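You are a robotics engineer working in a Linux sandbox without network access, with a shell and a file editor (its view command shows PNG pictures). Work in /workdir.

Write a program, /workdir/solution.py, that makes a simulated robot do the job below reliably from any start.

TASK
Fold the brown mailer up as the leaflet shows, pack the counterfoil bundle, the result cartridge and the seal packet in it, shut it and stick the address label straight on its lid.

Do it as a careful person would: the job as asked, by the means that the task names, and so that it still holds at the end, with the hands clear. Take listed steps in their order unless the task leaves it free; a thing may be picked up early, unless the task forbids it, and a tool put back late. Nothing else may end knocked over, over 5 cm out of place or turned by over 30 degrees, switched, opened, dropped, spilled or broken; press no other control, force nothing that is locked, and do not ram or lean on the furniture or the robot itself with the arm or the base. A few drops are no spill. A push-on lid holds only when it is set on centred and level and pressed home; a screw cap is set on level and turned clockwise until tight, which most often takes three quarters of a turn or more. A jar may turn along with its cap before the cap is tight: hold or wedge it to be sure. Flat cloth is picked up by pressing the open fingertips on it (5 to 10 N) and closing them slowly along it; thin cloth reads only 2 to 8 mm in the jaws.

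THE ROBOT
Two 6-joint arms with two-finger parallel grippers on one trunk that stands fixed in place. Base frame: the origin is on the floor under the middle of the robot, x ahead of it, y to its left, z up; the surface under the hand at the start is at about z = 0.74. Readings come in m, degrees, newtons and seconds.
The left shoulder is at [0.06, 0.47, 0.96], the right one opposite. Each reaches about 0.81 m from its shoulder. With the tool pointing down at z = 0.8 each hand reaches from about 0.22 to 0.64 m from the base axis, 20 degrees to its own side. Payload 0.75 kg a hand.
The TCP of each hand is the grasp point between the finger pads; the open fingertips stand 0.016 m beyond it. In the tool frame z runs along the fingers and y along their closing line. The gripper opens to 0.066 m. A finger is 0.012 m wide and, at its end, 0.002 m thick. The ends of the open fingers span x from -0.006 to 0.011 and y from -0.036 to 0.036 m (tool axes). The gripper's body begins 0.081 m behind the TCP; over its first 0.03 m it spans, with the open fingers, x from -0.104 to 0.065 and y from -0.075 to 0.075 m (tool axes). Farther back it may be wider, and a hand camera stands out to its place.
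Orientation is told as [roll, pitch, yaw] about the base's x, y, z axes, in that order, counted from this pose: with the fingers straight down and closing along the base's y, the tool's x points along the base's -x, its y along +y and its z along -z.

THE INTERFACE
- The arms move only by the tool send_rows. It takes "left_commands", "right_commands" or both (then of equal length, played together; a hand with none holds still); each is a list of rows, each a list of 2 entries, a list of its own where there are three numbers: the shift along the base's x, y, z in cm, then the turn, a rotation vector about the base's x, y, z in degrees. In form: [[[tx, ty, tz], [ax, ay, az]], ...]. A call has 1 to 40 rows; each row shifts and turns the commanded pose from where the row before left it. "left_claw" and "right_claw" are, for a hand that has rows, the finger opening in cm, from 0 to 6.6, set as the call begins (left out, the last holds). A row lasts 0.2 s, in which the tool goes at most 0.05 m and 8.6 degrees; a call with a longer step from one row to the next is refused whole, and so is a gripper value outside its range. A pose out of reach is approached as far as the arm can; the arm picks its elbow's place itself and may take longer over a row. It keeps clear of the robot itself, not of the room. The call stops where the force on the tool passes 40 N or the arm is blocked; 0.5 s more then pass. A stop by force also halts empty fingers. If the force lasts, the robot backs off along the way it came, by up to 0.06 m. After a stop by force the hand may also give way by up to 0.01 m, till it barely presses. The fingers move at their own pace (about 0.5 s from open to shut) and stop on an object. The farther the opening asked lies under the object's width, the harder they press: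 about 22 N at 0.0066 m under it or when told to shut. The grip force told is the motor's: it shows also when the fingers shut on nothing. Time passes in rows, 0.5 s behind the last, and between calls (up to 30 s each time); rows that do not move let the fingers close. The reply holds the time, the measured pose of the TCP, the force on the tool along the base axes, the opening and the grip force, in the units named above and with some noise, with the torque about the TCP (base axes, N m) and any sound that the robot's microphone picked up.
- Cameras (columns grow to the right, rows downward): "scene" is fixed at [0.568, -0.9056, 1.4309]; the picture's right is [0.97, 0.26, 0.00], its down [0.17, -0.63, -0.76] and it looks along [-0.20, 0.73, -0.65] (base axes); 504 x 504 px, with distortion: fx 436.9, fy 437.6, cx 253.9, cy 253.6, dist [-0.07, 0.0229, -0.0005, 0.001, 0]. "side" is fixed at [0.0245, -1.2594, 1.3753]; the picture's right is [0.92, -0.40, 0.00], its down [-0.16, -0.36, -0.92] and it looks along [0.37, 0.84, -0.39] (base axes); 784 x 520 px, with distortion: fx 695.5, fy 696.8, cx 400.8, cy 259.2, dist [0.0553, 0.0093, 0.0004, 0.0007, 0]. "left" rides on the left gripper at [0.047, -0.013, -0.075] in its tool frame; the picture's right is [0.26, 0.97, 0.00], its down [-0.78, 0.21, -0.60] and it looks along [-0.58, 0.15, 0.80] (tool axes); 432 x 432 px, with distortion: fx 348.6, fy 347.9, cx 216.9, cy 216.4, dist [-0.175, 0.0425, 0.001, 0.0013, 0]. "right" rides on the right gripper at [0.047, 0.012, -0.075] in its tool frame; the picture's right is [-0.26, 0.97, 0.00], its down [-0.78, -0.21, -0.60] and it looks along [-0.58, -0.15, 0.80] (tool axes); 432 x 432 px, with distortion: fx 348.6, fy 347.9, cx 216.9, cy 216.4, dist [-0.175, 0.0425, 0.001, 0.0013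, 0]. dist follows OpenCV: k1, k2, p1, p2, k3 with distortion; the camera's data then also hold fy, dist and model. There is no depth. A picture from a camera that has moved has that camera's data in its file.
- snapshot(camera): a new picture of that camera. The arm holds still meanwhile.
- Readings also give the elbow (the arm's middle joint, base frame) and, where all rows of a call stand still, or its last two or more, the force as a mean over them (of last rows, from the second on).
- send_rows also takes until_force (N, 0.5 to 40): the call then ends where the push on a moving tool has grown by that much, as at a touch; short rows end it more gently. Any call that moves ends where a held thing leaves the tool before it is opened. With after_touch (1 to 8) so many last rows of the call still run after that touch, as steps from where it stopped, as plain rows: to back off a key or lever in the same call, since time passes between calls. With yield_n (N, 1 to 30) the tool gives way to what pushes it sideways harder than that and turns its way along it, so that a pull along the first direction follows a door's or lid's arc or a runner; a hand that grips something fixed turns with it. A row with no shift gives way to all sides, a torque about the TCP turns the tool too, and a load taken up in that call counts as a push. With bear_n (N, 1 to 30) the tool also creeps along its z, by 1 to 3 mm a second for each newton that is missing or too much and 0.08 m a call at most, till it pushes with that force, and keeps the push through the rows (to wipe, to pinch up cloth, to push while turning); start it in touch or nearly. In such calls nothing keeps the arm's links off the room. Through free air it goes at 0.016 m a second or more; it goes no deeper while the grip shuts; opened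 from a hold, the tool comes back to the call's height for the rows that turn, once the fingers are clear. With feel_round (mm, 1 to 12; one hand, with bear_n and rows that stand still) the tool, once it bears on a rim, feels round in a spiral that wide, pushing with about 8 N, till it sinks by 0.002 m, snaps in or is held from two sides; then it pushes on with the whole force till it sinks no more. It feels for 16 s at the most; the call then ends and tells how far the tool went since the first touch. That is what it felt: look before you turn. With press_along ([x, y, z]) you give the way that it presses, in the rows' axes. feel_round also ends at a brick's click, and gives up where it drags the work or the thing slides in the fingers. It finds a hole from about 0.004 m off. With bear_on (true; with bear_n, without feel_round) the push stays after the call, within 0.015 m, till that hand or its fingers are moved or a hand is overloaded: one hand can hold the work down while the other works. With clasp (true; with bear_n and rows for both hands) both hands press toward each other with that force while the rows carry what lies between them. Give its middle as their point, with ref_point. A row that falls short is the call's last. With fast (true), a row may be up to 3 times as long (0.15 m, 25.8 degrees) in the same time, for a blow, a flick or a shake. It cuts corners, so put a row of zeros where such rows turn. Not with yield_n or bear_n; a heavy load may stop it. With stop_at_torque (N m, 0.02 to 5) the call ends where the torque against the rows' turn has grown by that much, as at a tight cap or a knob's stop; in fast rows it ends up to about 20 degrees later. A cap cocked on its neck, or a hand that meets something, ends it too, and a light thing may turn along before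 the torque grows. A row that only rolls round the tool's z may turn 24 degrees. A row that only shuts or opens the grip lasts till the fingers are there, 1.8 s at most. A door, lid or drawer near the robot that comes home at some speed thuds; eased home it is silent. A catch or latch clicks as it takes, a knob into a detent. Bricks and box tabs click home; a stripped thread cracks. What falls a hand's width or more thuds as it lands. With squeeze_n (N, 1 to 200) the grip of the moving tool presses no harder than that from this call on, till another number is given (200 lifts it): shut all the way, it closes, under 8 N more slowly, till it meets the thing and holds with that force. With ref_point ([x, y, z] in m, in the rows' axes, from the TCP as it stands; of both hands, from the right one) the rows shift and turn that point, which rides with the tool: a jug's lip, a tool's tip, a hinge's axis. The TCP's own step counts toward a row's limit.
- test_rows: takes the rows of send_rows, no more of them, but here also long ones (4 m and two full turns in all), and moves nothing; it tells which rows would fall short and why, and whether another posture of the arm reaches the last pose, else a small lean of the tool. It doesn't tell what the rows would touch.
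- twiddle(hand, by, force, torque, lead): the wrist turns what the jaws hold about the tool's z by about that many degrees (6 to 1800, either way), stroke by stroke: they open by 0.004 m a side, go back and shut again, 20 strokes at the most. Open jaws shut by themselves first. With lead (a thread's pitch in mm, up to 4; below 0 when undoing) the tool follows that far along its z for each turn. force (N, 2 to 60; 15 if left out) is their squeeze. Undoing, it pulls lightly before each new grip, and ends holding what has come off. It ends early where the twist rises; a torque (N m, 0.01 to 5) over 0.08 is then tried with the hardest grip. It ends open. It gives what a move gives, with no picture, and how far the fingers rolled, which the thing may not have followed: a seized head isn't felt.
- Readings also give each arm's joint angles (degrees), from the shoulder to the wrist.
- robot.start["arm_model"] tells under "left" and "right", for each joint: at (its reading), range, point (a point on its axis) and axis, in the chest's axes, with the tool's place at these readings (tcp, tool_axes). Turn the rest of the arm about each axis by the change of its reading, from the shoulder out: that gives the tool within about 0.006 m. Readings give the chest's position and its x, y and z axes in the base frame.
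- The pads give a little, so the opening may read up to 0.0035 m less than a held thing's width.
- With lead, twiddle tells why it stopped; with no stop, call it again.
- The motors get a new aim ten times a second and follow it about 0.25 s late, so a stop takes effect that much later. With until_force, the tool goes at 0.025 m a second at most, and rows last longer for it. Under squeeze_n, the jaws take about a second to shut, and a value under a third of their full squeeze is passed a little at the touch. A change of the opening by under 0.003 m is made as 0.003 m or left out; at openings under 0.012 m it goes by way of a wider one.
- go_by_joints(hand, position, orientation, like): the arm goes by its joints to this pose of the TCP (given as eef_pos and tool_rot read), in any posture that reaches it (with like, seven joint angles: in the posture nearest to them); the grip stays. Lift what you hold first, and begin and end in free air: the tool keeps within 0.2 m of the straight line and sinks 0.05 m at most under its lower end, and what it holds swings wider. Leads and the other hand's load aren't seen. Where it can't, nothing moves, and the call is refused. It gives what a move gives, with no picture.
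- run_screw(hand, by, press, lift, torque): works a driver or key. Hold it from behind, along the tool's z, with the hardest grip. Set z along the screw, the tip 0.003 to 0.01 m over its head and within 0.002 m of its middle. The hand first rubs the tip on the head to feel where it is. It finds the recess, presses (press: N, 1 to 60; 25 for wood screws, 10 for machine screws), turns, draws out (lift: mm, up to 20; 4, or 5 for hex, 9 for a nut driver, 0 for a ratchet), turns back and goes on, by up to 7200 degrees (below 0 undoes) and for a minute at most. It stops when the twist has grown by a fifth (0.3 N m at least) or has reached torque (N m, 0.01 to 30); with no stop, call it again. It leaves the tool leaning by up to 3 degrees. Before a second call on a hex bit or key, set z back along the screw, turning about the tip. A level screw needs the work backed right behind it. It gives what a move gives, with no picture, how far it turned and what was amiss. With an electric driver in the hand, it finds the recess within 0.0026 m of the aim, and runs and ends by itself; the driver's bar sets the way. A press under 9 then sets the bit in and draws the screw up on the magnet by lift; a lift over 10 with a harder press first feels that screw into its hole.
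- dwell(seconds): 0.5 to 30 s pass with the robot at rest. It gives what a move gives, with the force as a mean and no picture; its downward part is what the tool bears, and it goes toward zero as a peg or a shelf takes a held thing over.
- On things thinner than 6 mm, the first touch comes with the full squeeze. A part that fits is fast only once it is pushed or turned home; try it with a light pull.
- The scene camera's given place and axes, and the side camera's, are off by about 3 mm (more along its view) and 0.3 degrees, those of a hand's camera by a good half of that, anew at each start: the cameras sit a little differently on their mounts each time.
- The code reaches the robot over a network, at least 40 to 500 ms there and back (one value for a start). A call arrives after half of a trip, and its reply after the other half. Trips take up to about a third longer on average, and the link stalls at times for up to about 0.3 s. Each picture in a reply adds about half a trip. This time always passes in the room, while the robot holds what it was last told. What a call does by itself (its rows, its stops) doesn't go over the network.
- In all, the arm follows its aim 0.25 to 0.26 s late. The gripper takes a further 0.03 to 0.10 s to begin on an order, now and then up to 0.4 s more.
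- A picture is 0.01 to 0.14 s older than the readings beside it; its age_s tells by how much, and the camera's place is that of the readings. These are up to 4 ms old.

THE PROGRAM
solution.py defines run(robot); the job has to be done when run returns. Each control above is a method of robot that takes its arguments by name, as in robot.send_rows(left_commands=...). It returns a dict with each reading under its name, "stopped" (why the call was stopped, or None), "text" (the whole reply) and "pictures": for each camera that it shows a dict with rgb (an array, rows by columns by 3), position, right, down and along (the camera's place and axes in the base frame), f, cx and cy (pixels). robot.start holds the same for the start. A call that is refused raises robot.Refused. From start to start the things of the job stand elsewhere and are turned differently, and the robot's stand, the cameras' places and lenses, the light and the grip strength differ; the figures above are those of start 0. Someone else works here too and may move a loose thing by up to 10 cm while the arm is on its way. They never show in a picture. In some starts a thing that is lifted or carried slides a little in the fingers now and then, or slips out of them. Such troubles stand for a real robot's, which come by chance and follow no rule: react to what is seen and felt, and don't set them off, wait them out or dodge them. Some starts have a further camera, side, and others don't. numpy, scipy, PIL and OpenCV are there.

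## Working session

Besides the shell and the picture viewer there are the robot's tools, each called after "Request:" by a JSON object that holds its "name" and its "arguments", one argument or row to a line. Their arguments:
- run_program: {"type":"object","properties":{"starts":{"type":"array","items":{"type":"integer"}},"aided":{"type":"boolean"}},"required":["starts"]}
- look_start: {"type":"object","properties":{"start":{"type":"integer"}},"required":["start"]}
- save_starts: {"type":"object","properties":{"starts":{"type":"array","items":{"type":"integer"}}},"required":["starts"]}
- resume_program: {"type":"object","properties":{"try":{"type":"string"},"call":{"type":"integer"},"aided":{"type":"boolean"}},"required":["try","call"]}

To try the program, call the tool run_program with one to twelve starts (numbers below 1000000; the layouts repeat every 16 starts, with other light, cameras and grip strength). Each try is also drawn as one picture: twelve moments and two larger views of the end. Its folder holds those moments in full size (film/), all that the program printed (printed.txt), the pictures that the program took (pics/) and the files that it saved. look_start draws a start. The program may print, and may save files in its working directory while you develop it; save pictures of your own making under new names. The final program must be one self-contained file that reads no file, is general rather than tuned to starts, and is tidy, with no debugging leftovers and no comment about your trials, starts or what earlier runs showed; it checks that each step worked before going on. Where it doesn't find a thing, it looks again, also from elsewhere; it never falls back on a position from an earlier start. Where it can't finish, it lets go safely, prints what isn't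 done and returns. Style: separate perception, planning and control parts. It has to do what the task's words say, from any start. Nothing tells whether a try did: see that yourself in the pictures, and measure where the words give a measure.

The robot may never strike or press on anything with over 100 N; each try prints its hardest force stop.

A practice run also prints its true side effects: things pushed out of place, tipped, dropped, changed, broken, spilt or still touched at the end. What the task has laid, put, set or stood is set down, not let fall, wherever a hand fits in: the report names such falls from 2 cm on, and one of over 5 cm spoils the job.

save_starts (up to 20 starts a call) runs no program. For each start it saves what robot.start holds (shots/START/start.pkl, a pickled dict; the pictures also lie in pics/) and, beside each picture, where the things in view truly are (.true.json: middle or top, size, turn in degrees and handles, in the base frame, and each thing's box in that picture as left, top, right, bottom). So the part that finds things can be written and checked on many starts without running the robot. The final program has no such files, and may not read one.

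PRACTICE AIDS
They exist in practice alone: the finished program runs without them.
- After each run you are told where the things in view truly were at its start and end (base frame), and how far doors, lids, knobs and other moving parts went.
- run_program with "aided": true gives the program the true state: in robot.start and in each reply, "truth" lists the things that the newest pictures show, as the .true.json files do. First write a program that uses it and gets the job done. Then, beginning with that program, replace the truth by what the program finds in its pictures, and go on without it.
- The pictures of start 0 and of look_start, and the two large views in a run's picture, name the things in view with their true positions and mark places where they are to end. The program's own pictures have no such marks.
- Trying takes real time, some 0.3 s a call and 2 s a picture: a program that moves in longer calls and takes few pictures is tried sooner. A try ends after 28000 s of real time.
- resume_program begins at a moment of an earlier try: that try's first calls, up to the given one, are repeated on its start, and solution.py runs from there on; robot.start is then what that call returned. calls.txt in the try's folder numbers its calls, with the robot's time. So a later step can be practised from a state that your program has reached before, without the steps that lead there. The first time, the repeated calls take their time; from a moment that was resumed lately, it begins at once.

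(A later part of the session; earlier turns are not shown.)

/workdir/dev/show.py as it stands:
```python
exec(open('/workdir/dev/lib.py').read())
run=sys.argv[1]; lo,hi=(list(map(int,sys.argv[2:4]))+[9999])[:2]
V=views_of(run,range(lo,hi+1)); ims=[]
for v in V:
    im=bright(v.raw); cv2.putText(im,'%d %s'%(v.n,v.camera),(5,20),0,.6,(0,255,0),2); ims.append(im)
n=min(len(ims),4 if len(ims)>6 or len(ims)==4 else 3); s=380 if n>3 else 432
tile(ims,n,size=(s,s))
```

```bash
cd /workdir; sed -n 360,706p src/6_job.py
```

```text
        self.go(hand, self.way_off(hand, 10 * out + 50 * Z))

    def fold_back_ear(self, hand):
        hinge, ear = vec(85 * SIDE[hand], 74, 0), f'{hand} back ear'
        beside_ear = self.angles[f'{OTHER[hand]} back ear'] > 0
        self.keep_in_place()
        self.hold_base(OTHER[hand], 70, *((4, 42) if beside_ear else (20, 50)))
        self.lift_edge(hand, hinge, SIDE[hand] * X, hand_axes(hand, 16), 48, 12, 33)
        self.bend_ear(hand, hinge)
        self.angles[ear] = 89
        self.locate([hand], [ear])
        upright = self.angles[ear] > 25
        self.angles[ear] = 89 * upright
        return upright

    def loosen_side(self, hand):
        """Bends a side's walls up a little, so that a finger fits under them later."""
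        out, axes = SIDE[hand] * X, hand_axes(hand, 25)

        def at(x, z, push=ZERO):
            return finger_at(x * out + (0, -10, max(z, -1)), axes, out, FULL_OPENING, push)

        def under(a, push=ZERO):
            return at(*side_wall_point(a, .8 * a) - 9 * cos_sin(max(65, 1.8 * a)), push)

        if not self.aim(OTHER[hand]).push.any():
            self.keep_in_place()
            self.hold_base(OTHER[hand], 30, 45)
        self.lift_edge(hand, 138.5 * out - 10 * Y, out, hand_axes(hand, 16), 85, 12, 29)
        self.go(hand, [at(233, 12), at(230, -1)]
                + [under(a, -2 * out) for a in (2, *np.linspace(5, 55, 8))], step=8)
        self.go(hand, [under(45), under(35), at(235, 70), at(235, 130)])
        self.angles.update(zip(side_panels(hand), (20, 7, 5)))
        self.locate([hand], side_panels(hand)[:1])
        return self.angles[f'{hand} outer wall'] > 10

    def urge_back_wall(self, angle):
        """Pushes harder on the held ear bit by bit, till the wall has turned on by an angle."""
        def push(force):
            aim = self.aim('left')
            self.go('left', aim.shifted(ZERO, aim.push - force * unit((0, .35, 1))))

        def reached():
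            return angle_of(*BACK_HINGE.inner(self.tips('left'))[1:])

        goal = reached() + angle
        for _ in range(20):
            if goal - reached() > 1.5:
                push(np.clip((goal - reached()) / 8, .6, 1.5))
        push(-2)

    def ease_back_wall(self, angle):
        """Lets the wall go back by an angle, turning the hand with it."""
        held = self.rig.arms['left'].tips.within((self.place * BACK_HINGE).inverse())
        self.go('left', held.within(BACK_HINGE
                                    * Pose(ZERO, turn(-angle * X))).shifted(ZERO, -3 * Z), twist=1)

    def raise_back(self):
        """Turns the back wall up by its pinched ears. The left hand ends holding it upright."""
        def pinch(hand, wall, out, up, lean, force):
            aims = (Aim(ear_point(hand, wall, out, up) + SIDE[hand] * out * cos_sin(tilt)[1] * X,
                        hand_axes(hand, tilt, lean, 180), -force * Z) for tilt in range(20))
            return in_reach(hand, aims, self.place, spare=10)

        def low(hand, wall, lean, force=0):
            return pinch(hand, wall, 40, 12, lean, force)

        def high(wall, lean, force=0):
            return pinch('left', wall, 30, 44, lean, force)

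        self.keep_in_place()
        self.both(lambda hand: Aim((140 * SIDE[hand], 20, 140), hand_axes(hand, 0, 0, 180)))
        self.both(lambda hand: [Aim(ear_point(hand, 0, z, 12), low(hand, 0, lean).R)
                                for z, lean in ((95, 4), (60, 9))] + [low(hand, 0, 10)], 26)
        self.rig.grip(SIDE, 0)
        if not all(map(self.layers, SIDE)):
            raise Stopped('a back ear was missed')
        self.both(lambda hand: [low(hand, wall, 10 - .97 * wall, 2 + wall / 7)
                                for wall in range(5, 46, 5)], step=3, twist=3)
        self.move({'left': low('left', 45, -33), 'right': low('right', 45, -33, 13)})
        self.rig.grip(['left'], 16)
        self.go('left', high(45, 10), step=10)
        self.rig.grip(['left'], 0)
        for wall, lean in ((53, -24), (61, -13), (70, -4)):
            self.move({'left': high(wall, 55 - wall, wall / 3 - 12),
                       'right': low('right', wall, lean, 13)},
                      step=3, twist=3)
        self.move({'left': high(70, -15, 16), 'right': low('right', 70, -4)})
        self.rig.grip(['right'], 16)
        self.go('right', self.way_off('right', vec(0, -5, 70))
                + [Aim((170, -20, 130), hand_axes('right', 10, -3, 170))])
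        self.go('left', [high(79, -21, 16), high(88, -26, 16)], step=3, twist=3)
        self.angles['back wall'] = 82
        for unsure in [['back wall']] + 7 * [[]]:
            self.locate(['right'], unsure)
            missing = 86.5 - self.angles['back wall']
            if missing < 2:
                break
            self.urge_back_wall(missing)
            self.angles['back wall'] = 87
        else:
            raise Failure('the back wall does not come upright')
        if missing < -3:
            self.ease_back_wall(-missing)
            self.locate(['right'])
        return True

    def turned_to_reach(self, hand, aim_for):
        """The aim with the camera as far round toward the lid as the wrist allows."""
        for spin in range(180, 100, -2):
            q = self.rig.arms[hand].posture(aim_for(spin).within(self.place))
            if q is not None and -167 < q[5] < 100:
                break
        return aim_for(spin)

    def roll_side(self, hand):
        """Pushes an outer wall up and curls the inner wall over the ears."""
        s, y = SIDE[hand], -10

        def inner_finger(x, z, tilt, opening):
            return self.turned_to_reach(hand, lambda spin: finger_at(
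                vec(s * x, y, z), hand_axes(hand, tilt, -3, spin), -s * X, opening))

        def poke(wall):
            knee = max(15, .3 * wall)
            x, z = side_wall_point(wall, knee) - 13 * cos_sin(max(84, wall + knee))
            return inner_finger(x + 2.5, z, 30, 16)

        sprung_back = self.angles[f'{hand} wall top'] + self.angles[f'{hand} inner wall'] > 70
        if sprung_back:
            sweep = [inner_finger(x, z, 38, FULL_OPENING)
                     for x, z in ((125, 170), (120, 85), (90, 85), (38, 80))]
            self.go(hand, sweep[:2], FULL_OPENING)
            self.go(hand, sweep[2:], step=8)
        else:
            self.go(hand, [inner_finger(235, z, 30, 16) for z in (130, 50)] + [poke(20)], 16)
            self.go(hand, [poke(wall) for wall in (30, 40, 50, 60, 70, 80, 88)], step=12)
            self.go(hand, inner_finger(*side_wall_point(89, 34, 24) + (2.5, 0), 30, 16), step=8)
        self.angles.update(zip(side_panels(hand), (50, 55, 45)))
        for knee, along, tilt, slack in CURLING[3 * sprung_back:]:
            x, z = side_wall_point(90, knee, along)
            opening = min(FULL_OPENING, (89.5 + slack - x) / cos_sin(tilt)[0])
            self.go(hand, inner_finger(x, z, tilt, opening), opening, step=6)

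    def seat_tab(self, hand):
        """Squeezes a rolled side slowly, bearing down till its tab finds the slot."""
        def astride(x, z, force=0):
            return Aim((SIDE[hand] * x, -10, z), hand_axes(hand, 0, -3, 180), -force * Z)

        def follow():
            self.place *= Pose((self.tips(hand)[0] - 85 * SIDE[hand]) * X)

        self.go(hand, astride(76, 22), 29, step=5)
        self.go(hand, astride(73, 10), 35, step=5)
        self.go(hand, astride(80, 10), 0, rest=2)
        follow()
        holder = self.aim(OTHER[hand])
        self.go(OTHER[hand], holder.shifted(ZERO, 7 * unit(holder.push)))
        self.go(hand, astride(85, 25), 14)
        for squeeze, force in SEATING:
            if not self.rig.clicked:
                self.go(hand, astride(85, 23, force), 0, rest=3, squeeze_n=squeeze)
        follow()
        self.go(hand, astride(85, self.tips(hand)[2], 3), rest=1)
        self.rig.grip([hand], 16, squeeze_n=200)
        self.go(hand, [astride(85, 60), astride(85, 84).shifted(-8 * Y)], 20)

    def press_home(self, hand):
        def over(z, force=0):
            return Aim((SIDE[hand] * 83.5, -18, z), hand_axes(hand, 0, -3, 180), -force * Z)

        self.go(hand, over(84), 0)
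        self.go(hand, [over(74), over(69, 3), over(68, 11)], step=2.5, rest=3)
        self.go(hand, self.way_off(hand, vec(0, -10, 40)) + [self.aside(hand)])

    def fold_side(self, hand):
        """Rolls a side in till its tab is heard to click home. The other hand keeps its hold."""
        hold, self.rig.clicked = self.rig.arms[OTHER[hand]].aim, False
        for _ in range(4):
            try:
                self.roll_side(hand)
                self.seat_tab(hand)
                self.press_home(hand)
            except Stopped:
                self.withdraw([hand])
            if self.rig.clicked:
                self.angles.update(zip(side_panels(hand), (90, 94, 85.5)))
                self.locked.update(side_panels(hand), [f'{hand} front ear', f'{hand} back ear'])
                return
            self.rig.move({OTHER[hand]: hold})
            self.locate([hand], side_panels(hand))
        raise Failure(f'the tab of the {hand} side does not click home')

    def hold_wall(self, hand):
        """Grips a finished side wall from above and bears down on it."""
        spot = Aim((84.5 * SIDE[hand], 20, 48), hand_axes(hand, 0, -27, 180))
        self.locate([hand])
        self.go(hand, [self.aside(hand), spot.shifted(vec(0, -15, 45)), spot], 28)
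        self.rig.grip([hand], 0)
        if not self.layers(hand):
            raise Stopped('a side wall was missed')
        self.go(hand, spot.shifted(ZERO, -10 * Z))
        return True

    def let_go(self, hand):
        self.go(hand, self.aim(hand).shifted(ZERO))
        self.rig.grip([hand], 26)
        self.go(hand, [self.aim(hand).shifted(vec(0, -10, 60)), self.aside(hand)])

    def beside_lid(self, hand, x, y, z, tilt, opening):
        """The aim with the near finger so far out from a wing's hinge and before the lid."""
        upright = panel_poses(self.angles)['lid'] * panel_poses({'back wall': 90})['lid'].inverse()
        return finger_at(vec(SIDE[hand] * (77 + x), 51.5 - y, z), hand_axes(hand, tilt, 0, 90), -Y,
                         opening).within(upright)

    def hold_lid(self, hand):
        """Grips the upright lid from the side, over its flat wing."""
        self.go(hand, [self.beside_lid(hand, x, 15, 120, tilt, 30)
                       for x, tilt in ((100, 70), (70, 70), (30, 72), (-16, 80))], 30)
        self.rig.grip([hand], 0)
        if not self.layers(hand):
            raise Stopped('the lid was missed')
        self.go(hand, self.aim(hand).shifted(ZERO, -8 * Z))

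    def bend_tuck(self, hand, most):
        """Bends the tuck flap over the held lid, far enough to stay part way."""
        def behind(angle, gap=0, force=0):
            flap = panel_poses({**self.angles, 'tuck flap': angle})['tuck flap']
            return finger_at(flap.outer((-30 * SIDE[hand], 263, -1.5 - gap)),
                             hand_axes(hand, 25, 0, 90), Y,
                             FULL_OPENING, force * flap.R[:, 2])

        bend = self.angles['tuck flap']
        start = behind(bend, 12)
        self.go(hand, [self.above(hand, 250), start.shifted(40 * Z), start])
        self.go(hand, [behind(a, 0, 4) for a in np.linspace(bend, most, 9)], step=7)
        self.go(hand, [behind(a, 3) for a in np.linspace(most - 12, 45, 4)]
                + [start.shifted(vec(0, -30, 25)), self.lookout(hand).shifted(110 * Z)], step=15)

    def fold_wing(self, hand):
        """Sweeps a wing round and squeezes it onto the lid."""
        def at(x, y, opening=46):
            return self.beside_lid(hand, x, y, 120, 70, opening)

        self.go(hand, [at(100, -22), at(75, -22), at(46, -22)], 46)
        self.go(hand, [at(*r * cos_sin(a) + 2.5 * cos_sin(a - 90))
                       for a, r in ((0, 47), (20, 47), (40, 45), (60, 42), (80, 39),
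                                    (100, 38), (120, 39), (135, 40))], step=6)
        self.go(hand, at(-33, 18, 22), 22)
        self.go(hand, at(-38, 7, 9), 0, rest=2)
        self.go(hand, self.aim(hand).shifted(ZERO, -6 * Z))
        if self.layers(hand) not in (2, 3):
            raise Stopped('a wing of the lid was missed')
        self.angles[f'{hand} lid wing'] = 172

    def free_wings(self):
        def at(hand, x, y, opening):
            return self.beside_lid(hand, x, y, 120, 70, opening)

        self.both(lambda hand: at(hand, -38, 7, 9))
        self.both(lambda hand: at(hand, -30, 26, 34), 34)
        self.both(lambda hand: [at(hand, x, y, 50) for x, y in ((-14, 38), (20, 40), (90, 40))],
                  50, step=10)

    def fold_lid_flaps(self, first):
        """Creases the tuck flap and both wings; one hand holds the lid while the other works."""
        second = OTHER[first]
        self.angles[f'{first} lid wing'] = min(100, self.angles[f'{first} lid wing'])
        self.keep_in_place()
        if self.angles[f'{first} lid wing'] > 50:
            self.fold_wing(first)
        else:
            self.hold_lid(second)
            for most in (106, 118, 130):
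                self.locate([first], ['lid', 'tuck flap'])
                if self.angles['tuck flap'] > 45:
                    break
                self.bend_tuck(first, most)
                self.angles['tuck flap'] = 58
            self.fold_wing(first)
            self.go(second, self.aim(second).shifted(ZERO))
            self.rig.grip([second], 30)
            self.go(second, [self.beside_lid(second, x, 15, 120, 71, 30) for x in (30, 80)])
        self.locate([second], ['lid'])
        self.fold_wing(second)
        self.rig.wait(1)
        self.free_wings()
        self.angles.update({'left lid wing': 100, 'right lid wing': 100})
        return True

    def bear_on_wall(self, hand):
        """Holds the box down by the top of a side wall, clear of the lid."""
        s = SIDE[hand]
        spot = Aim((84 * s, -2, 72), hand_axes(hand, 62, 0, 90))
        self.go(hand, [spot.shifted(vec(60 * s, 0, 25)), spot.shifted(8 * Z)], 56)
        self.go(hand, spot.shifted(ZERO, -10 * Z), step=3)

    def tuck_in(self, hand):
        """Brings the lid down by the fold of its tuck flap, bent to pass the front wall."""
        def over_fold(lid, bend, opening=None):
            poses = panel_poses({'back wall': 90, 'lid': lid, 'tuck flap': bend})
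            lean = 3 - .48 * lid
            near = poses['tuck flap'].outer((5 * SIDE[hand], 252, -1.5))
            across = turn(-lean * X) @ Y
            opening = opening or -(poses['lid'].inner(near)[2]
                                   + 1.5) / (across @ poses['lid'].R[:, 2])
            return finger_at(near, hand_axes(hand, 22, lean, 90), -Y, opening, -4 * Z), opening

        def tucked():
            self.locate(unsure=['lid', 'tuck flap'])
            return self.lid_angle > 52 and self.angles['tuck flap'] > 82

        if tucked():
            return True
        self.keep_in_place()
        self.bear_on_wall(OTHER[hand])
        self.locate([hand], ['lid', 'tuck flap'])
        lid, bend = self.lid_angle, self.angles['tuck flap']
        start = over_fold(lid, bend - 15, 52)[0]
        self.go(hand, [self.above(hand, 235), start.shifted(vec(100 * SIDE[hand], 0, 45)),
                       start.shifted(30 * Z)], 52)
        self.go(hand, [start, over_fold(1.2 * lid, bend + 15, 52)[0],
                       over_fold(1.33 * lid, 110, 52)[0]], step=8)
        for pose in ((1.33 * lid + 3, 112), (22, 112), (38, 115), (50, 118), (58, 117), (68, 106)):
            if pose[0] > 1.33 * lid:
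                self.go(hand, *over_fold(*pose), step=4)
        self.rig.grip([hand], 58)
        self.go(hand, self.aim(hand).shifted(vec(0, -25, 60)), step=10)
        self.go(OTHER[hand], self.way_off(OTHER[hand], vec(-80 * SIDE[hand], 0, 40)))
        self.angles.update({'lid': 66, 'tuck flap': 100})
        return tucked()

    def press_lid(self, hand):
        def on_lid(lid, gap=0, force=0):
            pose = panel_poses({'back wall': 90, 'lid': lid})['lid']
            return Aim(pose.outer((0, 196, -1.5 - gap)), hand_axes(hand, 0, -10, 180), -force * Z)

        lid = self.lid_angle
        self.go(hand, [on_lid(lid, 12).shifted(vec(100 * SIDE[hand], 0, 40)), on_lid(lid, 12)], 50)
        self.go(hand, [on_lid(lid), on_lid(lid + 3, 0, 6), on_lid(90, 0, 12)], step=4, rest=2)
        down = self.tips(hand)[2] < 71
        self.go(hand, self.way_off(hand, 70 * Z))
        self.angles.update({'lid': 90, 'tuck flap': 90})
        self.locate(unsure=['lid'])
        return down and self.lid_angle > LID_DOWN
```

```bash
cd /workdir; cat src/9_run.py; python3 dev/show.py 094_start124 425 450; W=200 ./st 094_start124 flaps shut; W=200 ./st 094_start123 shut address
```

```text
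class Job(Folder, Packer, Labeller):
    """The steps in their order, each tried again till it is seen to have worked."""

    def survey(self):
        """Calibrates the arms on the flat blank, finds everything and plans the bench."""
        self.place = WORK_PLACE
        views = self.look_round(SURVEY_LOOKS + CALIBRATION_LOOKS) + [self.rig.view('scene')]
        blank = self.rig.calibration.see_blank(views)
        if not blank:
            return False
        self.place = blank
        self.things = {thing: find_thing(thing, views) for thing in THINGS}
        self.both(self.lookout)
        self.label = self.search_label(views[1:4:2] + views[-1:])
        covered = cells_within(blank.outer(at_height(BLANK, 0)),
                               *(self.search(thing, views).outer(footprint(thing, 12))
                                 for thing in THINGS))
        self.plan = BenchPlan(bare_bench(views, covered), self.label, blank)
        return True

    def recalibrate(self):
        self.rig.calibration.see_blank(self.look_round(CALIBRATION_LOOKS))

    def make_room(self):
        for hand in SIDE:
            self.rig.anchor(hand)
        self.insist(self.survey)
        for thing in sorted(THINGS, key=lambda thing: -abs(self.things[thing].p[0])):
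            if self.plan.in_the_way(thing, self.things[thing]):
                self.insist(self.park, thing, tries=6)

    def set_out(self):
        for stop in self.plan.route[:-1]:
            self.slide_to(stop, 20)
        self.slide_to(self.plan.front_place)
        self.recalibrate()

    def fold_front(self):
        self.insist(self.raise_front)
        self.slide_to(self.plan.work_place)

    def fold_ears(self):
        for hand in SIDE:
            self.insist(self.fold_back_ear, hand)
        for hand in reversed(SIDE):
            self.insist(self.fold_front_ear, hand)
            self.insist(self.loosen_side, hand)

    def fold_back(self):
        self.insist(self.raise_back)

    def fold_right(self):
        self.fold_side('right')

    def fold_left(self):
        self.insist(self.hold_wall, 'right')
        self.let_go('left')
        self.locate(['left'])
        self.fold_side('left')
        self.let_go('right')

    def pack_things(self):
        for thing in THINGS:
            self.insist(self.pack, thing, tries=8)

    def flaps(self):
        self.insist(self.fold_lid_flaps, self.nearer_hand)

    def shut(self):
        self.insist(self.tuck_in, self.nearer_hand)
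        self.insist(self.press_lid, self.nearer_hand)

    def address(self):
        self.insist(self.stick_label, tries=4)
        self.insist(self.smooth_label, tries=2)

    def steps(self):
        return [(self.make_room, 'making room on the bench'),
                (self.set_out, 'laying out the blank'),
                (self.fold_front, 'raising the front wall'),
                (self.fold_ears, 'turning the ears in'),
                (self.fold_back, 'raising the back wall'),
                (self.fold_right, 'rolling the right side in'),
                (self.fold_left, 'rolling the left side in'),
                (self.pack_things, 'packing the three things'),
                (self.flaps, 'folding the flaps of the lid'),
                (self.shut, 'shutting the lid'),
                (self.address, 'sticking on the address label')]


def run(robot):
    job = Job(robot)
    steps = job.steps()
    try:
        while steps:
            steps[0][0]()
            steps.pop(0)
        print('The mailer is folded, packed, shut and labelled.')
    except (Failure, ValueError, robot.Refused) as trouble:
        print(f'Gave up because {trouble}. Not done:', ', '.join(name for _, name in steps))
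    finally:
        with suppress(robot.Refused):
            job.withdraw()
== flaps at call 391
395  SEE ag0.78 err 0.8,2.2,-0.2 
400  SEE ag0.84 err 0.6,2.3,-0.3 tf~-5
402 bend_tuck |R -27,-19,151 e4,3,-5 F-2,1,5 w66 | bw=90 l=2 tf=119
403 bend_tuck |R 260,-22,239 e0,0,-1 F-2,3,0 w66 | l=0 tf=60
405  SEE ag0.83 err 0.9,2.3,-0.9 tf~61
406 fold_wing |R 125,94,117 e0,-2,-3 F2,-4,3 w46 |
407 fold_wing |R 56,44,114 e3,-1,-6 F4,-5,3 w46 | rlw=131
408 fold_wing |R 48,44,114 e3,0,-6 F6,-4,2 w22 | rlw=151
409 fold_wing |R 49,53,115 e6,2,-5 F9,-6,4 w6 | rlw=172 box=-7,379,-1 rc=-32,3,13,-90,1
410 fold_wing |R 48,53,115 e6,3,-5 F8,-4,11 w6 | cb=-2,8,29,-89,2
411 fold_lid_fl |L -62,55,116 e-3,2,-4 F-1,-1,1 w2 | bw=88 tilt=2 sp=26,4,12,-90,2
413 fold_lid_fl |L -156,53,117 e-3,0,-3 F2,5,-5 w30 | bw=90
415  SEE ag0.74 err 2.1,2.2,0.2 rlw~172
416 fold_wing |L -121,99,115 e-1,-2,-5 F-2,-5,2 w46 | fw=91
417 fold_wing |L -50,49,115 e-4,0,-5 F-4,-4,3 w46 | llw=137 box=-9,380,0 tilt=0 sp=26,3,11,-91,0
418 fold_wing |L -44,46,115 e-4,0,-5 F-4,-4,2 w22 | llw=155 box=-10,382,-2 cb=-1,6,28,-89,2
419 fold_wing |L -44,53,116 e-7,2,-4 F-9,-8,4 w6 | llw=172 bw=88 box=-8,382,-2 tilt=2 cb=-2,8,29,-90,2 sp=25,5,12,-90,2
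422 free_wings |L -44,54,115 e-8,4,-5 F-8,-5,3 w6 |R 49,54,114 e7,4,-6 F7,-7,4 w6 | box=-8,384,-1 sp=26,3,13,-91,2
423 free_wings |L -46,39,115 e-2,-1,-5 F3,5,-4 w34 |R 51,39,115 e2,1,-5 F-3,5,-4 w34 | llw=135 rlw=136 bw=90 box=-7,388,0 tilt=0 rc=-32,4,11,-91,0 sp=26,4,11,-91,0
424 free_wings |L -168,36,116 e-3,0,-4 F2,5,-4 w50 |R 171,30,116 e1,-1,-4 F-2,4,-4 w50 | llw=100 rlw=104
== shut at call 424
== shut at call 419
422  SEE ag0.82 err 1.0,0.9,0.1 l~0 llw~100 rlw~101
426  SEE ag0.80 err 1.0,1.0,0.1 
430  SEE ag0.83 err 0.2,1.5,-0.1 
432 tuck_in |R 6,43,153 e1,-2,-1 F2,0,10 w52 | l=6 tf=115
433 tuck_in |R 6,31,152 e1,-1,1 F-7,6,4 w36 | l=8 cb=0,4,28,-89,2
434 tuck_in |R 6,7,140 e1,1,2 F-7,5,3 w36 | l=19
435 tuck_in |R 6,-10,122 e1,-2,3 F-5,3,3 w36 | l=36
436 tuck_in |R 5,-20,105 e0,-5,2 F-2,0,4 w38 | l=50
437 tuck_in |R 4,-29,87 e-1,-9,-6 F1,-2,3 w41 | l=66 tf=105 box=-4,391,-1
438 tuck_in |R 5,-29,78 e1,-2,-2 F1,-1,8 w46 | l=71
439 tuck_in |R 6,-29,77 e1,-2,-3 F-1,0,6 w58 | l=67
444  SEE ag0.85 err 0.2,1.4,-0.5 bw~92 l~66 tf~100
446 press_lid |R 5,-27,66 e5,0,-2 F3,-1,20 w49 | l=92 tf=88
450  SEE ag0.80 err 1.2,1.6,-0.4 l~84 tf~88
== address at call 450
```

View /workdir/tmp/a.png

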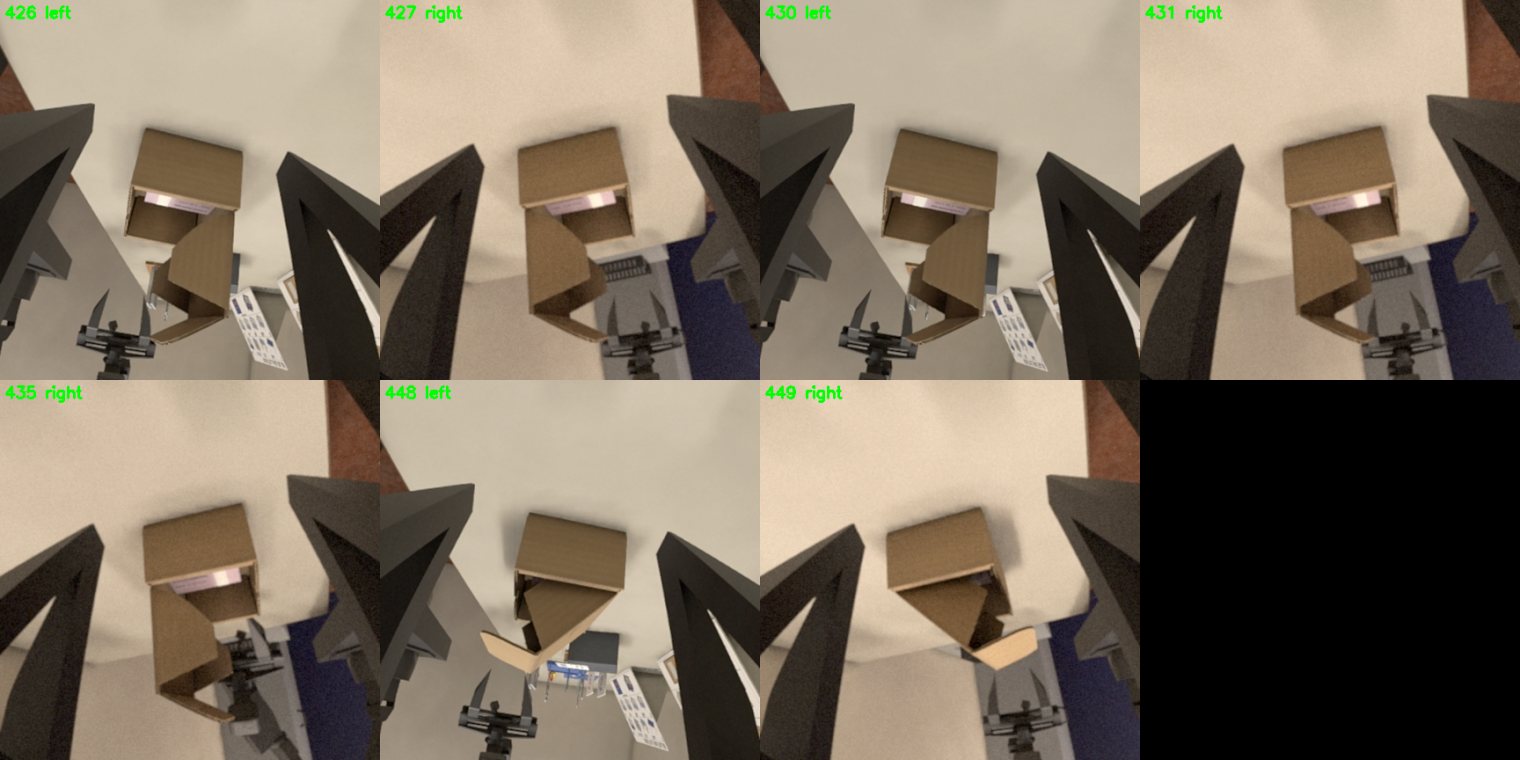

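```bash
cd /workdir; for d in runs/0[789]*; do [ -f $d/log.txt ] || continue; n=$(grep -c bear_on_wal $d/log.txt); [ $n -gt 0 ] && echo "$(basename $d) $(grep bear_on_wal $d/log.txt | sed -E 's/^[0-9]+ bear_on_wal \|//; s/ w5.*//' | tr '\n' ';' | cut -c1-190)"; done | tail -70
```

```text
071_start7 R 83,-2,79 e0,-1,-1 F3,-3,2;R 81,0,72 e-1,0,0 F0,-3,14;
072_start17 L -85,-4,79 e-1,-2,-1 F-2,-4,2;L -84,-4,73 e0,-2,1 F-4,-6,16;
072_start18 L -84,-1,79 e0,-1,-1 F-3,-4,2;L -81,0,73 e2,0,1 F0,-2,15;L -83,-1,80 e0,-1,0 F-2,-3,2;L -81,-1,74 e2,-1,2 F0,-2,13;
072_start21 L -83,-2,77 e0,-2,-3 F-3,-3,2;L -82,-1,72 e2,-1,0 F-6,-5,19;
072_start22 L -86,-6,78 e-1,-3,-2 F-2,-4,2;L -86,-3,70 e-1,0,-2 F-2,-3,14;
072_start25 L -84,-2,78 e0,-2,-2 F-3,-3,2;L -83,-1,73 e1,-1,1 F-3,-3,15;L -83,-3,79 e0,-2,-1 F-3,-4,2;L -81,-1,73 e1,0,1 F-2,-2,15;
072_start26 L -86,-2,79 e-1,0,-1 F-2,-3,3;L -85,-1,73 e0,1,1 F-5,-4,17;
072_start27 L -87,-8,76 e-3,-1,-4 F-3,-1,2;L -91,-9,63 e-5,-2,-9 F-7,-1,13;EXC Failure('the left hand cannot reach [-63. 308.  97.]') [('f', 2186), ('shut', 2084), ('insist', 1261), ('tuck_in', 1752), (
074_start26 L -87,-3,79 e-1,-1,-1 F-3,-2,2;L -86,-2,72 e-1,0,0 F-6,-3,18;L -85,-2,80 e-1,-1,0 F-2,-2,2;L -85,-2,72 e-1,-1,0 F-9,-4,18;
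077_start26 L -85,-4,78 e-1,-1,-2 F-3,-4,3;L -86,-5,72 e0,-1,0 F-5,-5,17;L -85,-3,79 e0,-2,-1 F-2,-4,3;L -84,-1,73 e1,0,1 F0,-1,13;
078_start31 L -83,-3,77 e0,-2,-3 F-2,-5,1;L -81,-1,72 e2,0,0 F1,-2,16;
078_start35 R 85,-4,79 e1,-2,-1 F2,-3,2;R 85,-3,72 e0,-1,0 F3,-4,14;
078_start43 L -84,-2,78 e0,-2,-2 F-3,-3,3;L -82,-1,72 e2,-1,0 F0,-3,15;L -83,1,78 e1,0,-2 F-3,-3,2;L -83,0,72 e1,-1,0 F0,-1,13;
078_start44 R 86,-4,79 e1,-2,-1 F2,-3,2;R 84,-3,73 e-1,-1,1 F1,-1,15;
085_start33 L -84,-3,79 e1,-1,-1 F-4,-4,2;L -82,-3,73 e3,0,1 F-1,-1,16;
085_start39 L -85,-2,79 e-1,-2,-1 F-3,-4,2;L -85,-2,73 e0,-1,1 F-6,-6,17;
085_start40 L -84,-3,79 e0,-2,-1 F-3,-3,3;L -82,-2,72 e2,0,0 F-1,-2,14;L -83,-3,79 e0,-1,-1 F-1,-3,3;L -83,-3,72 e0,-1,0 F-6,-4,16;
085_start45 L -83,-1,80 e1,-1,0 F-3,-3,2;L -84,0,71 e-1,1,-1 F-2,-2,13;
085_start46 R 85,-2,78 e1,-1,-2 F3,-3,3;R 84,-1,70 e0,0,-2 F3,-3,13;
085_start54 L -86,-4,77 e-1,-3,-3 F-3,-5,3;L -86,1,70 e-1,2,-2 F-2,-4,15;
086_start32 L -83,-1,79 e1,-1,-1 F-2,-4,3;L -82,0,72 e2,-1,0 F0,-1,15;L -83,-4,79 e0,-2,-1 F-2,-2,2;L -81,-2,72 e2,0,0 F-1,-2,15;
086_start34 L -83,-2,79 e-1,-2,-1 F-3,-2,2;L -84,1,71 e-1,1,-1 F-3,-2,14;
086_start36 L -85,0,79 e-1,0,-1 F-3,-4,2;L -85,0,71 e-2,0,-1 F-4,-2,14;
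086_start37 L -84,-1,79 e-1,-2,-1 F-3,-4,2;L -85,1,71 e-1,1,-1 F-3,-2,15;
086_start41 L -84,-5,78 e0,-2,-2 F-3,-4,2;L -82,-4,73 e1,-2,1 F-7,-6,18;
086_start42 L -86,-3,79 e0,-1,-1 F-2,-4,3;L -83,-4,72 e2,-1,0 F0,-3,14;L -86,-4,79 e-1,-2,-1 F-2,-2,3;L -85,-3,72 e0,-1,0 F-4,-4,16;
086_start49 L -86,-4,79 e-1,-2,-1 F-3,-4,3;L -86,-2,71 e-1,1,-1 F-3,-3,15;
089_start102 L -84,-2,79 e1,-2,-1 F-3,-3,2;L -83,0,72 e2,0,0 F-1,-3,16;
089_start111 L -84,-3,77 e0,-1,-3 F-2,-4,2;L -81,-2,72 e3,0,0 F-1,-2,16;L -85,-2,77 e-1,-1,-3 F-4,-3,2;L -83,-2,72 e1,0,0 F0,-2,16;
089_start112 L -84,-1,79 e0,-2,-1 F-3,-2,2;L -85,2,71 e-1,1,-1 F-3,-2,15;
089_start113 L -84,-5,80 e0,-1,0 F-2,-3,2;L -83,-5,72 e2,0,0 F-1,-2,15;L -87,-5,79 e-2,-1,-1 F-3,-4,2;L -86,-2,71 e-2,2,-1 F-3,-2,16;
089_start114 L -84,-2,80 e-1,-1,0 F-3,-3,3;L -85,1,71 e-1,1,-1 F-3,-2,14;
089_start115 L -85,1,78 e-1,0,-2 F-2,-3,3;L -85,3,71 e-2,2,-1 F-4,-1,15;
089_start116 L -86,-3,79 e-2,-2,-1 F-1,-4,3;L -85,0,70 e-1,1,-2 F-2,-2,14;
089_start118 R 84,0,79 e1,-1,-1 F3,-3,3;R 85,2,70 e1,1,-2 F2,-1,12;
094_start119 L -86,-4,80 e-1,-2,0 F-2,-4,2;L -81,-3,74 e4,-1,2 F0,-2,14;L -86,-4,79 e-1,-3,-1 F-3,-4,4;L -83,-2,75 e2,-1,3 F0,0,15;
094_start120 L -83,-3,79 e1,-2,-1 F-2,-4,2;L -82,-3,72 e2,-1,0 F0,-3,14;
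094_start121 L -85,-3,76 e-2,-1,-4 F-2,-3,3;L -85,1,71 e-2,2,-1 F-2,-3,16;
094_start122 L -84,-4,78 e1,-2,-2 F-2,-4,2;L -82,-3,72 e2,-1,0 F0,-2,15;
094_start123 L -83,-2,79 e0,-1,-1 F-2,-4,3;L -83,-2,73 e0,-1,1 F-7,-8,19;
094_start124 L -86,0,77 e-3,-1,-3 F-2,-4,3;L -92,-2,57 e-6,-3,-15 F-1,0,2;L -85,-1,77 e-3,-1,-3 F-2,-4,2;L -90,-1,64 e-6,0,-8 F-3,-2,5;L -85,-2,78 e-2,-1,-2 F-2,-3,2;L -85,1,71 e-2,2,-1 F-4,-3,15;
094_start126 R 85,-3,78 e1,-3,-2 F3,-3,2;R 84,-2,72 e0,-2,0 F7,-6,17;
094_start127 L -84,-2,78 e0,-2,-2 F-3,-4,2;L -84,-2,72 e0,-2,0 F-7,-6,18;
094_start132 L -84,-2,79 e-1,-2,-1 F-2,-3,2;L -85,-1,71 e-1,0,-1 F-3,-2,15;
```

```bash
cd /workdir; cat src/5_control.py
```

```text
# --------------------------------------------------------------------------------------------
# Control: moving the fingertips along paths, with pushes
# --------------------------------------------------------------------------------------------

JOINT_STIFFNESS = np.radians(vec(150, 275, 227, 60, 116, 60)) * 1000    # N mm a degree
TOOL_DOWN = np.diag([-1., 1, -1])
ROW_LIMITS = vec(4.9, 8.5)                  # cm and degrees
PUSH_PER_ROW = 4


class Stopped(Failure):
    """A move could not be made to its end."""


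def sag_and_friction(q):
    """By how much the joints give under the arm's weight, and by how much they trail."""
    reach = (UPPER_ARM * cos_sin(q[1] + UPPER_CRANK)[1] + FOREARM * cos_sin(q[1] + q[2])[1]) / 1000
    return vec(0, 2.65 * reach, .2, 0, .1, 0), vec(.15, .13 + 1.6 * reach, .39, .27, .2, .15)


def swing(a, b):
    """The shortest turn that takes the fingers' direction from one pose to another."""
    axis = np.cross(a.R[:, 2], b.R[:, 2])
    return unit(axis) * angle_of(a.R[:, 2] @ b.R[:, 2], norm(axis))


class Arm:
    """One arm's readings, its aim, and the command that makes its soft joints meet that aim."""

    def __init__(self, hand, calibration, reply):
        self.hand, self.calibration, self.shut = hand, calibration, False
        self.read(reply)
        self.forget_aim()

    def read(self, reply):
        def reading(name):
            return np.array(reply[f'{self.hand}_{name}'], float)

        axes = Rotation.from_euler('xyz', reading('tool_rot'), degrees=True).as_matrix() @ TOOL_DOWN
        q = joint_angles(self.hand, ROBOT * Pose(1000 * reading('eef_pos'), axes))
        self.q = np.delete(reading('joint angles'), 2) if q is None else q
        self.force = ROBOT.R @ reading('contact_force')
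        self.opening = 1000 * reading('grip_width')

    def tips_at(self, q, push=ZERO):
        tips = self.calibration.tcp(self.hand, q) * TIPS
        return Aim(tips.p, tips.R, push)

    @property
    def tips(self):
        return self.tips_at(self.q)

    def forget_aim(self):
        self.command = ROBOT.inverse() * tcp_pose(self.hand, self.q - sag_and_friction(self.q)[0])
        self.aim_q, self.push, self.moving = self.q, ZERO, np.zeros(6)

    @property
    def aim(self):
        return self.tips_at(self.aim_q, self.push)

    def posture(self, tips):
        """The joint readings with the fingertips at a pose, or None where they can't be."""
        q = joint_angles(self.hand,
                         self.calibration.feet[self.hand].inverse() * tips * TIPS.inverse())
        if q is not None:
            q = q - self.calibration.joints[self.hand]
            if q[2] > 22 and 6 < q[4] < 122 and max(abs(q[3]), abs(q[5])) < 173:
                return q
        return None

    def reach(self, tips):
        q = self.posture(tips)
        if q is None:
            raise Stopped(f'the {self.hand} hand cannot reach {tips.p.round()}')
        return q

    def way_to(self, goal):
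        """The shift, swing and roll from the aim to a goal; the roll suits the last joint."""
        start = self.aim
        tilt = swing(start, goal)
        roll = turn_vector((turn(tilt) @ start.R).T @ goal.R)[2]
        by_joint = SIDE[self.hand] * (self.reach(goal)[5] - self.aim_q[5])
        return goal.p - start.p, tilt, by_joint + wrapped(roll - by_joint)

    def rows_needed(self, goal, step, twist):
        shift, tilt, roll = self.way_to(goal)
        return int(np.ceil(max(1, norm(shift) / step, np.hypot(norm(tilt), roll) / twist,
                               norm(goal.push - self.push) / PUSH_PER_ROW) - 1e-3))

    def aims_to(self, goal, count):
        start = self.aim
        shift, tilt, roll = self.way_to(goal)
        return [Aim(start.p + t * shift, turn(t * tilt) @ start.R @ turn(t * roll * Z),
                    start.push + t * (goal.push - start.push))
                for t in np.arange(1, count + 1) / count]

    def way_by_joints(self, goal):
        """Aims on which the joints turn evenly, kept above the straight line."""
        aims = map(self.tips_at, np.linspace(self.aim_q, self.reach(goal), 11))
        heights = np.linspace(self.aim.p[2], goal.p[2],
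                              11) + 25 * cos_sin(np.linspace(0, 180, 11))[1]
        return [self.lifted(aim, height) for aim, height in zip(aims, heights)][1:-1] + [goal]

    def lifted(self, aim, height):
        """An aim lifted to a height, and drawn toward the shoulder if the arm is too short."""
        aim = aim.shifted(max(0, height - aim.p[2]) * Z)
        out = stretch(self.hand, aim)
        return aim.shifted(-max(0, norm(out) + 2 - FULL_STRETCH) * unit(out * (1, 1, 0)))

    def trouble(self, path, obstacles=PLATFORM):
        """How near a path comes to the joints' limits and to obstacles; infinite if it can't be."""
        if any(self.posture(aim) is None for aim in path):
            return np.inf
        arm, worst = copy(self), 0
        arm.aim_q = self.posture(path[0])
        for goal in path:
            for aim in arm.aims_to(goal, arm.rows_needed(goal, 30, 10)):
                q = arm.posture(aim)
                if q is None or q[1] > 67 or q[4] < 9:
                    return np.inf
                gap = min(hand_clearance(aim, obstacles) + 4,
                          hand_clearance(tcp_pose(self.hand, q) * TIPS, PLATFORM))
                if gap < 7:
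                    return np.inf
                excess = np.r_[abs(q[1:] - (0, 88, 0, 65, 0)) - (58, 48, 150, 40, 150), 20 - gap]
                arm.aim_q, worst = q, max(worst, norm(np.maximum(excess, 0) / 15)**2)
        return worst

    def row(self, aim):
        q = self.reach(aim)
        self.moving = np.clip(self.moving + (q - self.aim_q) / .1, -1, 1)
        self.aim_q, self.push = q, aim.push
        tcp, points, axes = arm_chain(self.hand, q)
        strain = np.cross(axes, tcp.outer(TIPS.p) - points) @ aim.push / JOINT_STIFFNESS
        sag, friction = sag_and_friction(q)
        wanted = ROBOT.inverse() * tcp_pose(self.hand, q - sag + friction * self.moving + strain)
        shift = np.round((wanted.p - self.command.p) / 10, 2)
        twist = np.round(turn_vector(wanted.R @ self.command.R.T), 1)
        self.command = Pose(self.command.p + 10 * shift, turn(twist) @ self.command.R)
        return shift, twist


class Rig:
    """Both arms and the cameras."""

    def __init__(self, robot):
        self.robot, self.calibration, self.clicked = robot, Calibration(), False
        self.arms = {hand: Arm(hand, self.calibration, robot.start) for hand in SIDE}

    def read(self, reply):
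        self.clicked |= 'click' in reply['text']
        for arm in self.arms.values():
            arm.read(reply)

    def anchor(self, hand):
        """Gives a free arm a known command where it stands."""
        arm = self.arms[hand]
        q = arm.q
        command = ROBOT.inverse() * tcp_pose(hand, q - sag_and_friction(q)[0])
        position = np.round(command.p / 1000, 4)
        angles = Rotation.from_matrix(command.R @ TOOL_DOWN).as_euler('xyz', True).round(1)
        with suppress(self.robot.Refused):
            self.read(self.robot.go_by_joints(hand=hand, position=position.tolist(),
                                              orientation=angles.tolist(),
                                              like=np.insert(q, 2, 0).round(1).tolist()))
            arm.forget_aim()
            axes = Rotation.from_euler('xyz', angles, degrees=True).as_matrix() @ TOOL_DOWN
            arm.aim_q, arm.command = q, Pose(1000 * position, axes)

    def plan(self, paths, step, twist):
        """The hands' aims for each row."""
        arms, steps = {hand: copy(self.arms[hand]) for hand in paths}, []
        for k in range(max(map(len, paths.values()))):
            goals = {hand: eased(hand, path[min(k, len(path) - 1)]) for hand, path in paths.items()}
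            count = max(arms[hand].rows_needed(goal, step, twist) for hand, goal in goals.items())
            for aims in zip(*(arms[hand].aims_to(goal, count) for hand, goal in goals.items())):
                steps.append(dict(zip(paths, aims)))
                for hand, aim in steps[-1].items():
                    arms[hand].aim_q, arms[hand].push = arms[hand].reach(aim), aim.push
        return steps

    def send(self, steps, options):
        """Sends as many steps as one call takes. Gives those not done, and why the call stopped."""
        rows, origins = {hand: [] for hand in steps[0]}, []
        for k, aims in enumerate(steps):
            if len(origins) > 37:
                break
            shifts = np.array([self.arms[hand].row(aim) for hand, aim in aims.items()])
            pieces = 1 + int((norm(shifts) // ROW_LIMITS).max())
            origins += [k] * pieces
            for hand, shift in zip(aims, shifts):
                rows[hand] += [(shift / pieces).tolist()] * pieces
        reply = self.robot.send_rows(**{f'{hand}_commands': rows[hand] for hand in rows}, **options)
        self.read(reply)
        stop = reply['stopped']
        if not stop and max(map(float, re.findall(r'short by ([\d.]+) m', reply['text'])),
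                            default=0) > .008:
            raise Stopped('a move fell short')
        row = re.search(r'row (\d+)', stop or '')
        return steps[origins[min(int(row[1]), len(origins)) - 1] if row else origins[-1] + 1:], stop

    def move(self, paths, opening=None, step=30, twist=7, rest=0, **options):
        """Takes hands through their aims together, at most step and twist to a row. Card that
        slides out of moving or open fingers stops the robot; then the move is taken up again."""
        steps = self.plan({hand: np.ravel(path) for hand, path in paths.items()}, step, twist)
        steps += steps[-1:] * rest
        for hand in paths if opening is not None else ():
            options[f'{hand}_claw'], self.arms[hand].shut = float(opening) / 10, opening == 0
        harmless = [f'({hand} hand): the held thing left' for hand, arm in self.arms.items()
                    if f'{hand}_claw' in options or not arm.shut]
        stops = 0
        while steps:
            steps, stop = self.send(steps, options)
            options.pop('squeeze_n', None)
            if stop:
                stops += 1
                steps = [{hand: aims.get(hand, arm.aim) for hand, arm in self.arms.items()}
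                         for aims in steps]
                for arm in self.arms.values():
                    arm.forget_aim()
                if stops > 3 or not any(words in stop for words in harmless):
                    raise Stopped(stop)
                if steps:
                    steps[:1] = self.plan({hand: [aim] for hand, aim in steps[0].items()},
                                          step, twist)

    def allows(self, hand, path):
        """Whether the robot finds a path clear of itself."""
        arm = copy(self.arms[hand])
        rows = [[part.tolist() for part in arm.row(aim)] for aim in path]
        return 'short by' not in self.robot.test_rows(**{f'{hand}_commands': rows})['text']

    def grip(self, hands, opening, **options):
        self.move({hand: self.arms[hand].aim for hand in hands}, opening, **options)

    def wait(self, seconds):
        self.read(self.robot.dwell(seconds=seconds))

    def view(self, camera):
        picture = self.robot.snapshot(camera=camera)['pictures'][camera]
        view = View(camera, picture, self.arms[camera].q if camera in SIDE else None)
        view.pose = self.calibration.camera_pose(view)
        view.bench_tint = self.calibration.bench_tints.get(camera, view.bench_tint)
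        return view
```

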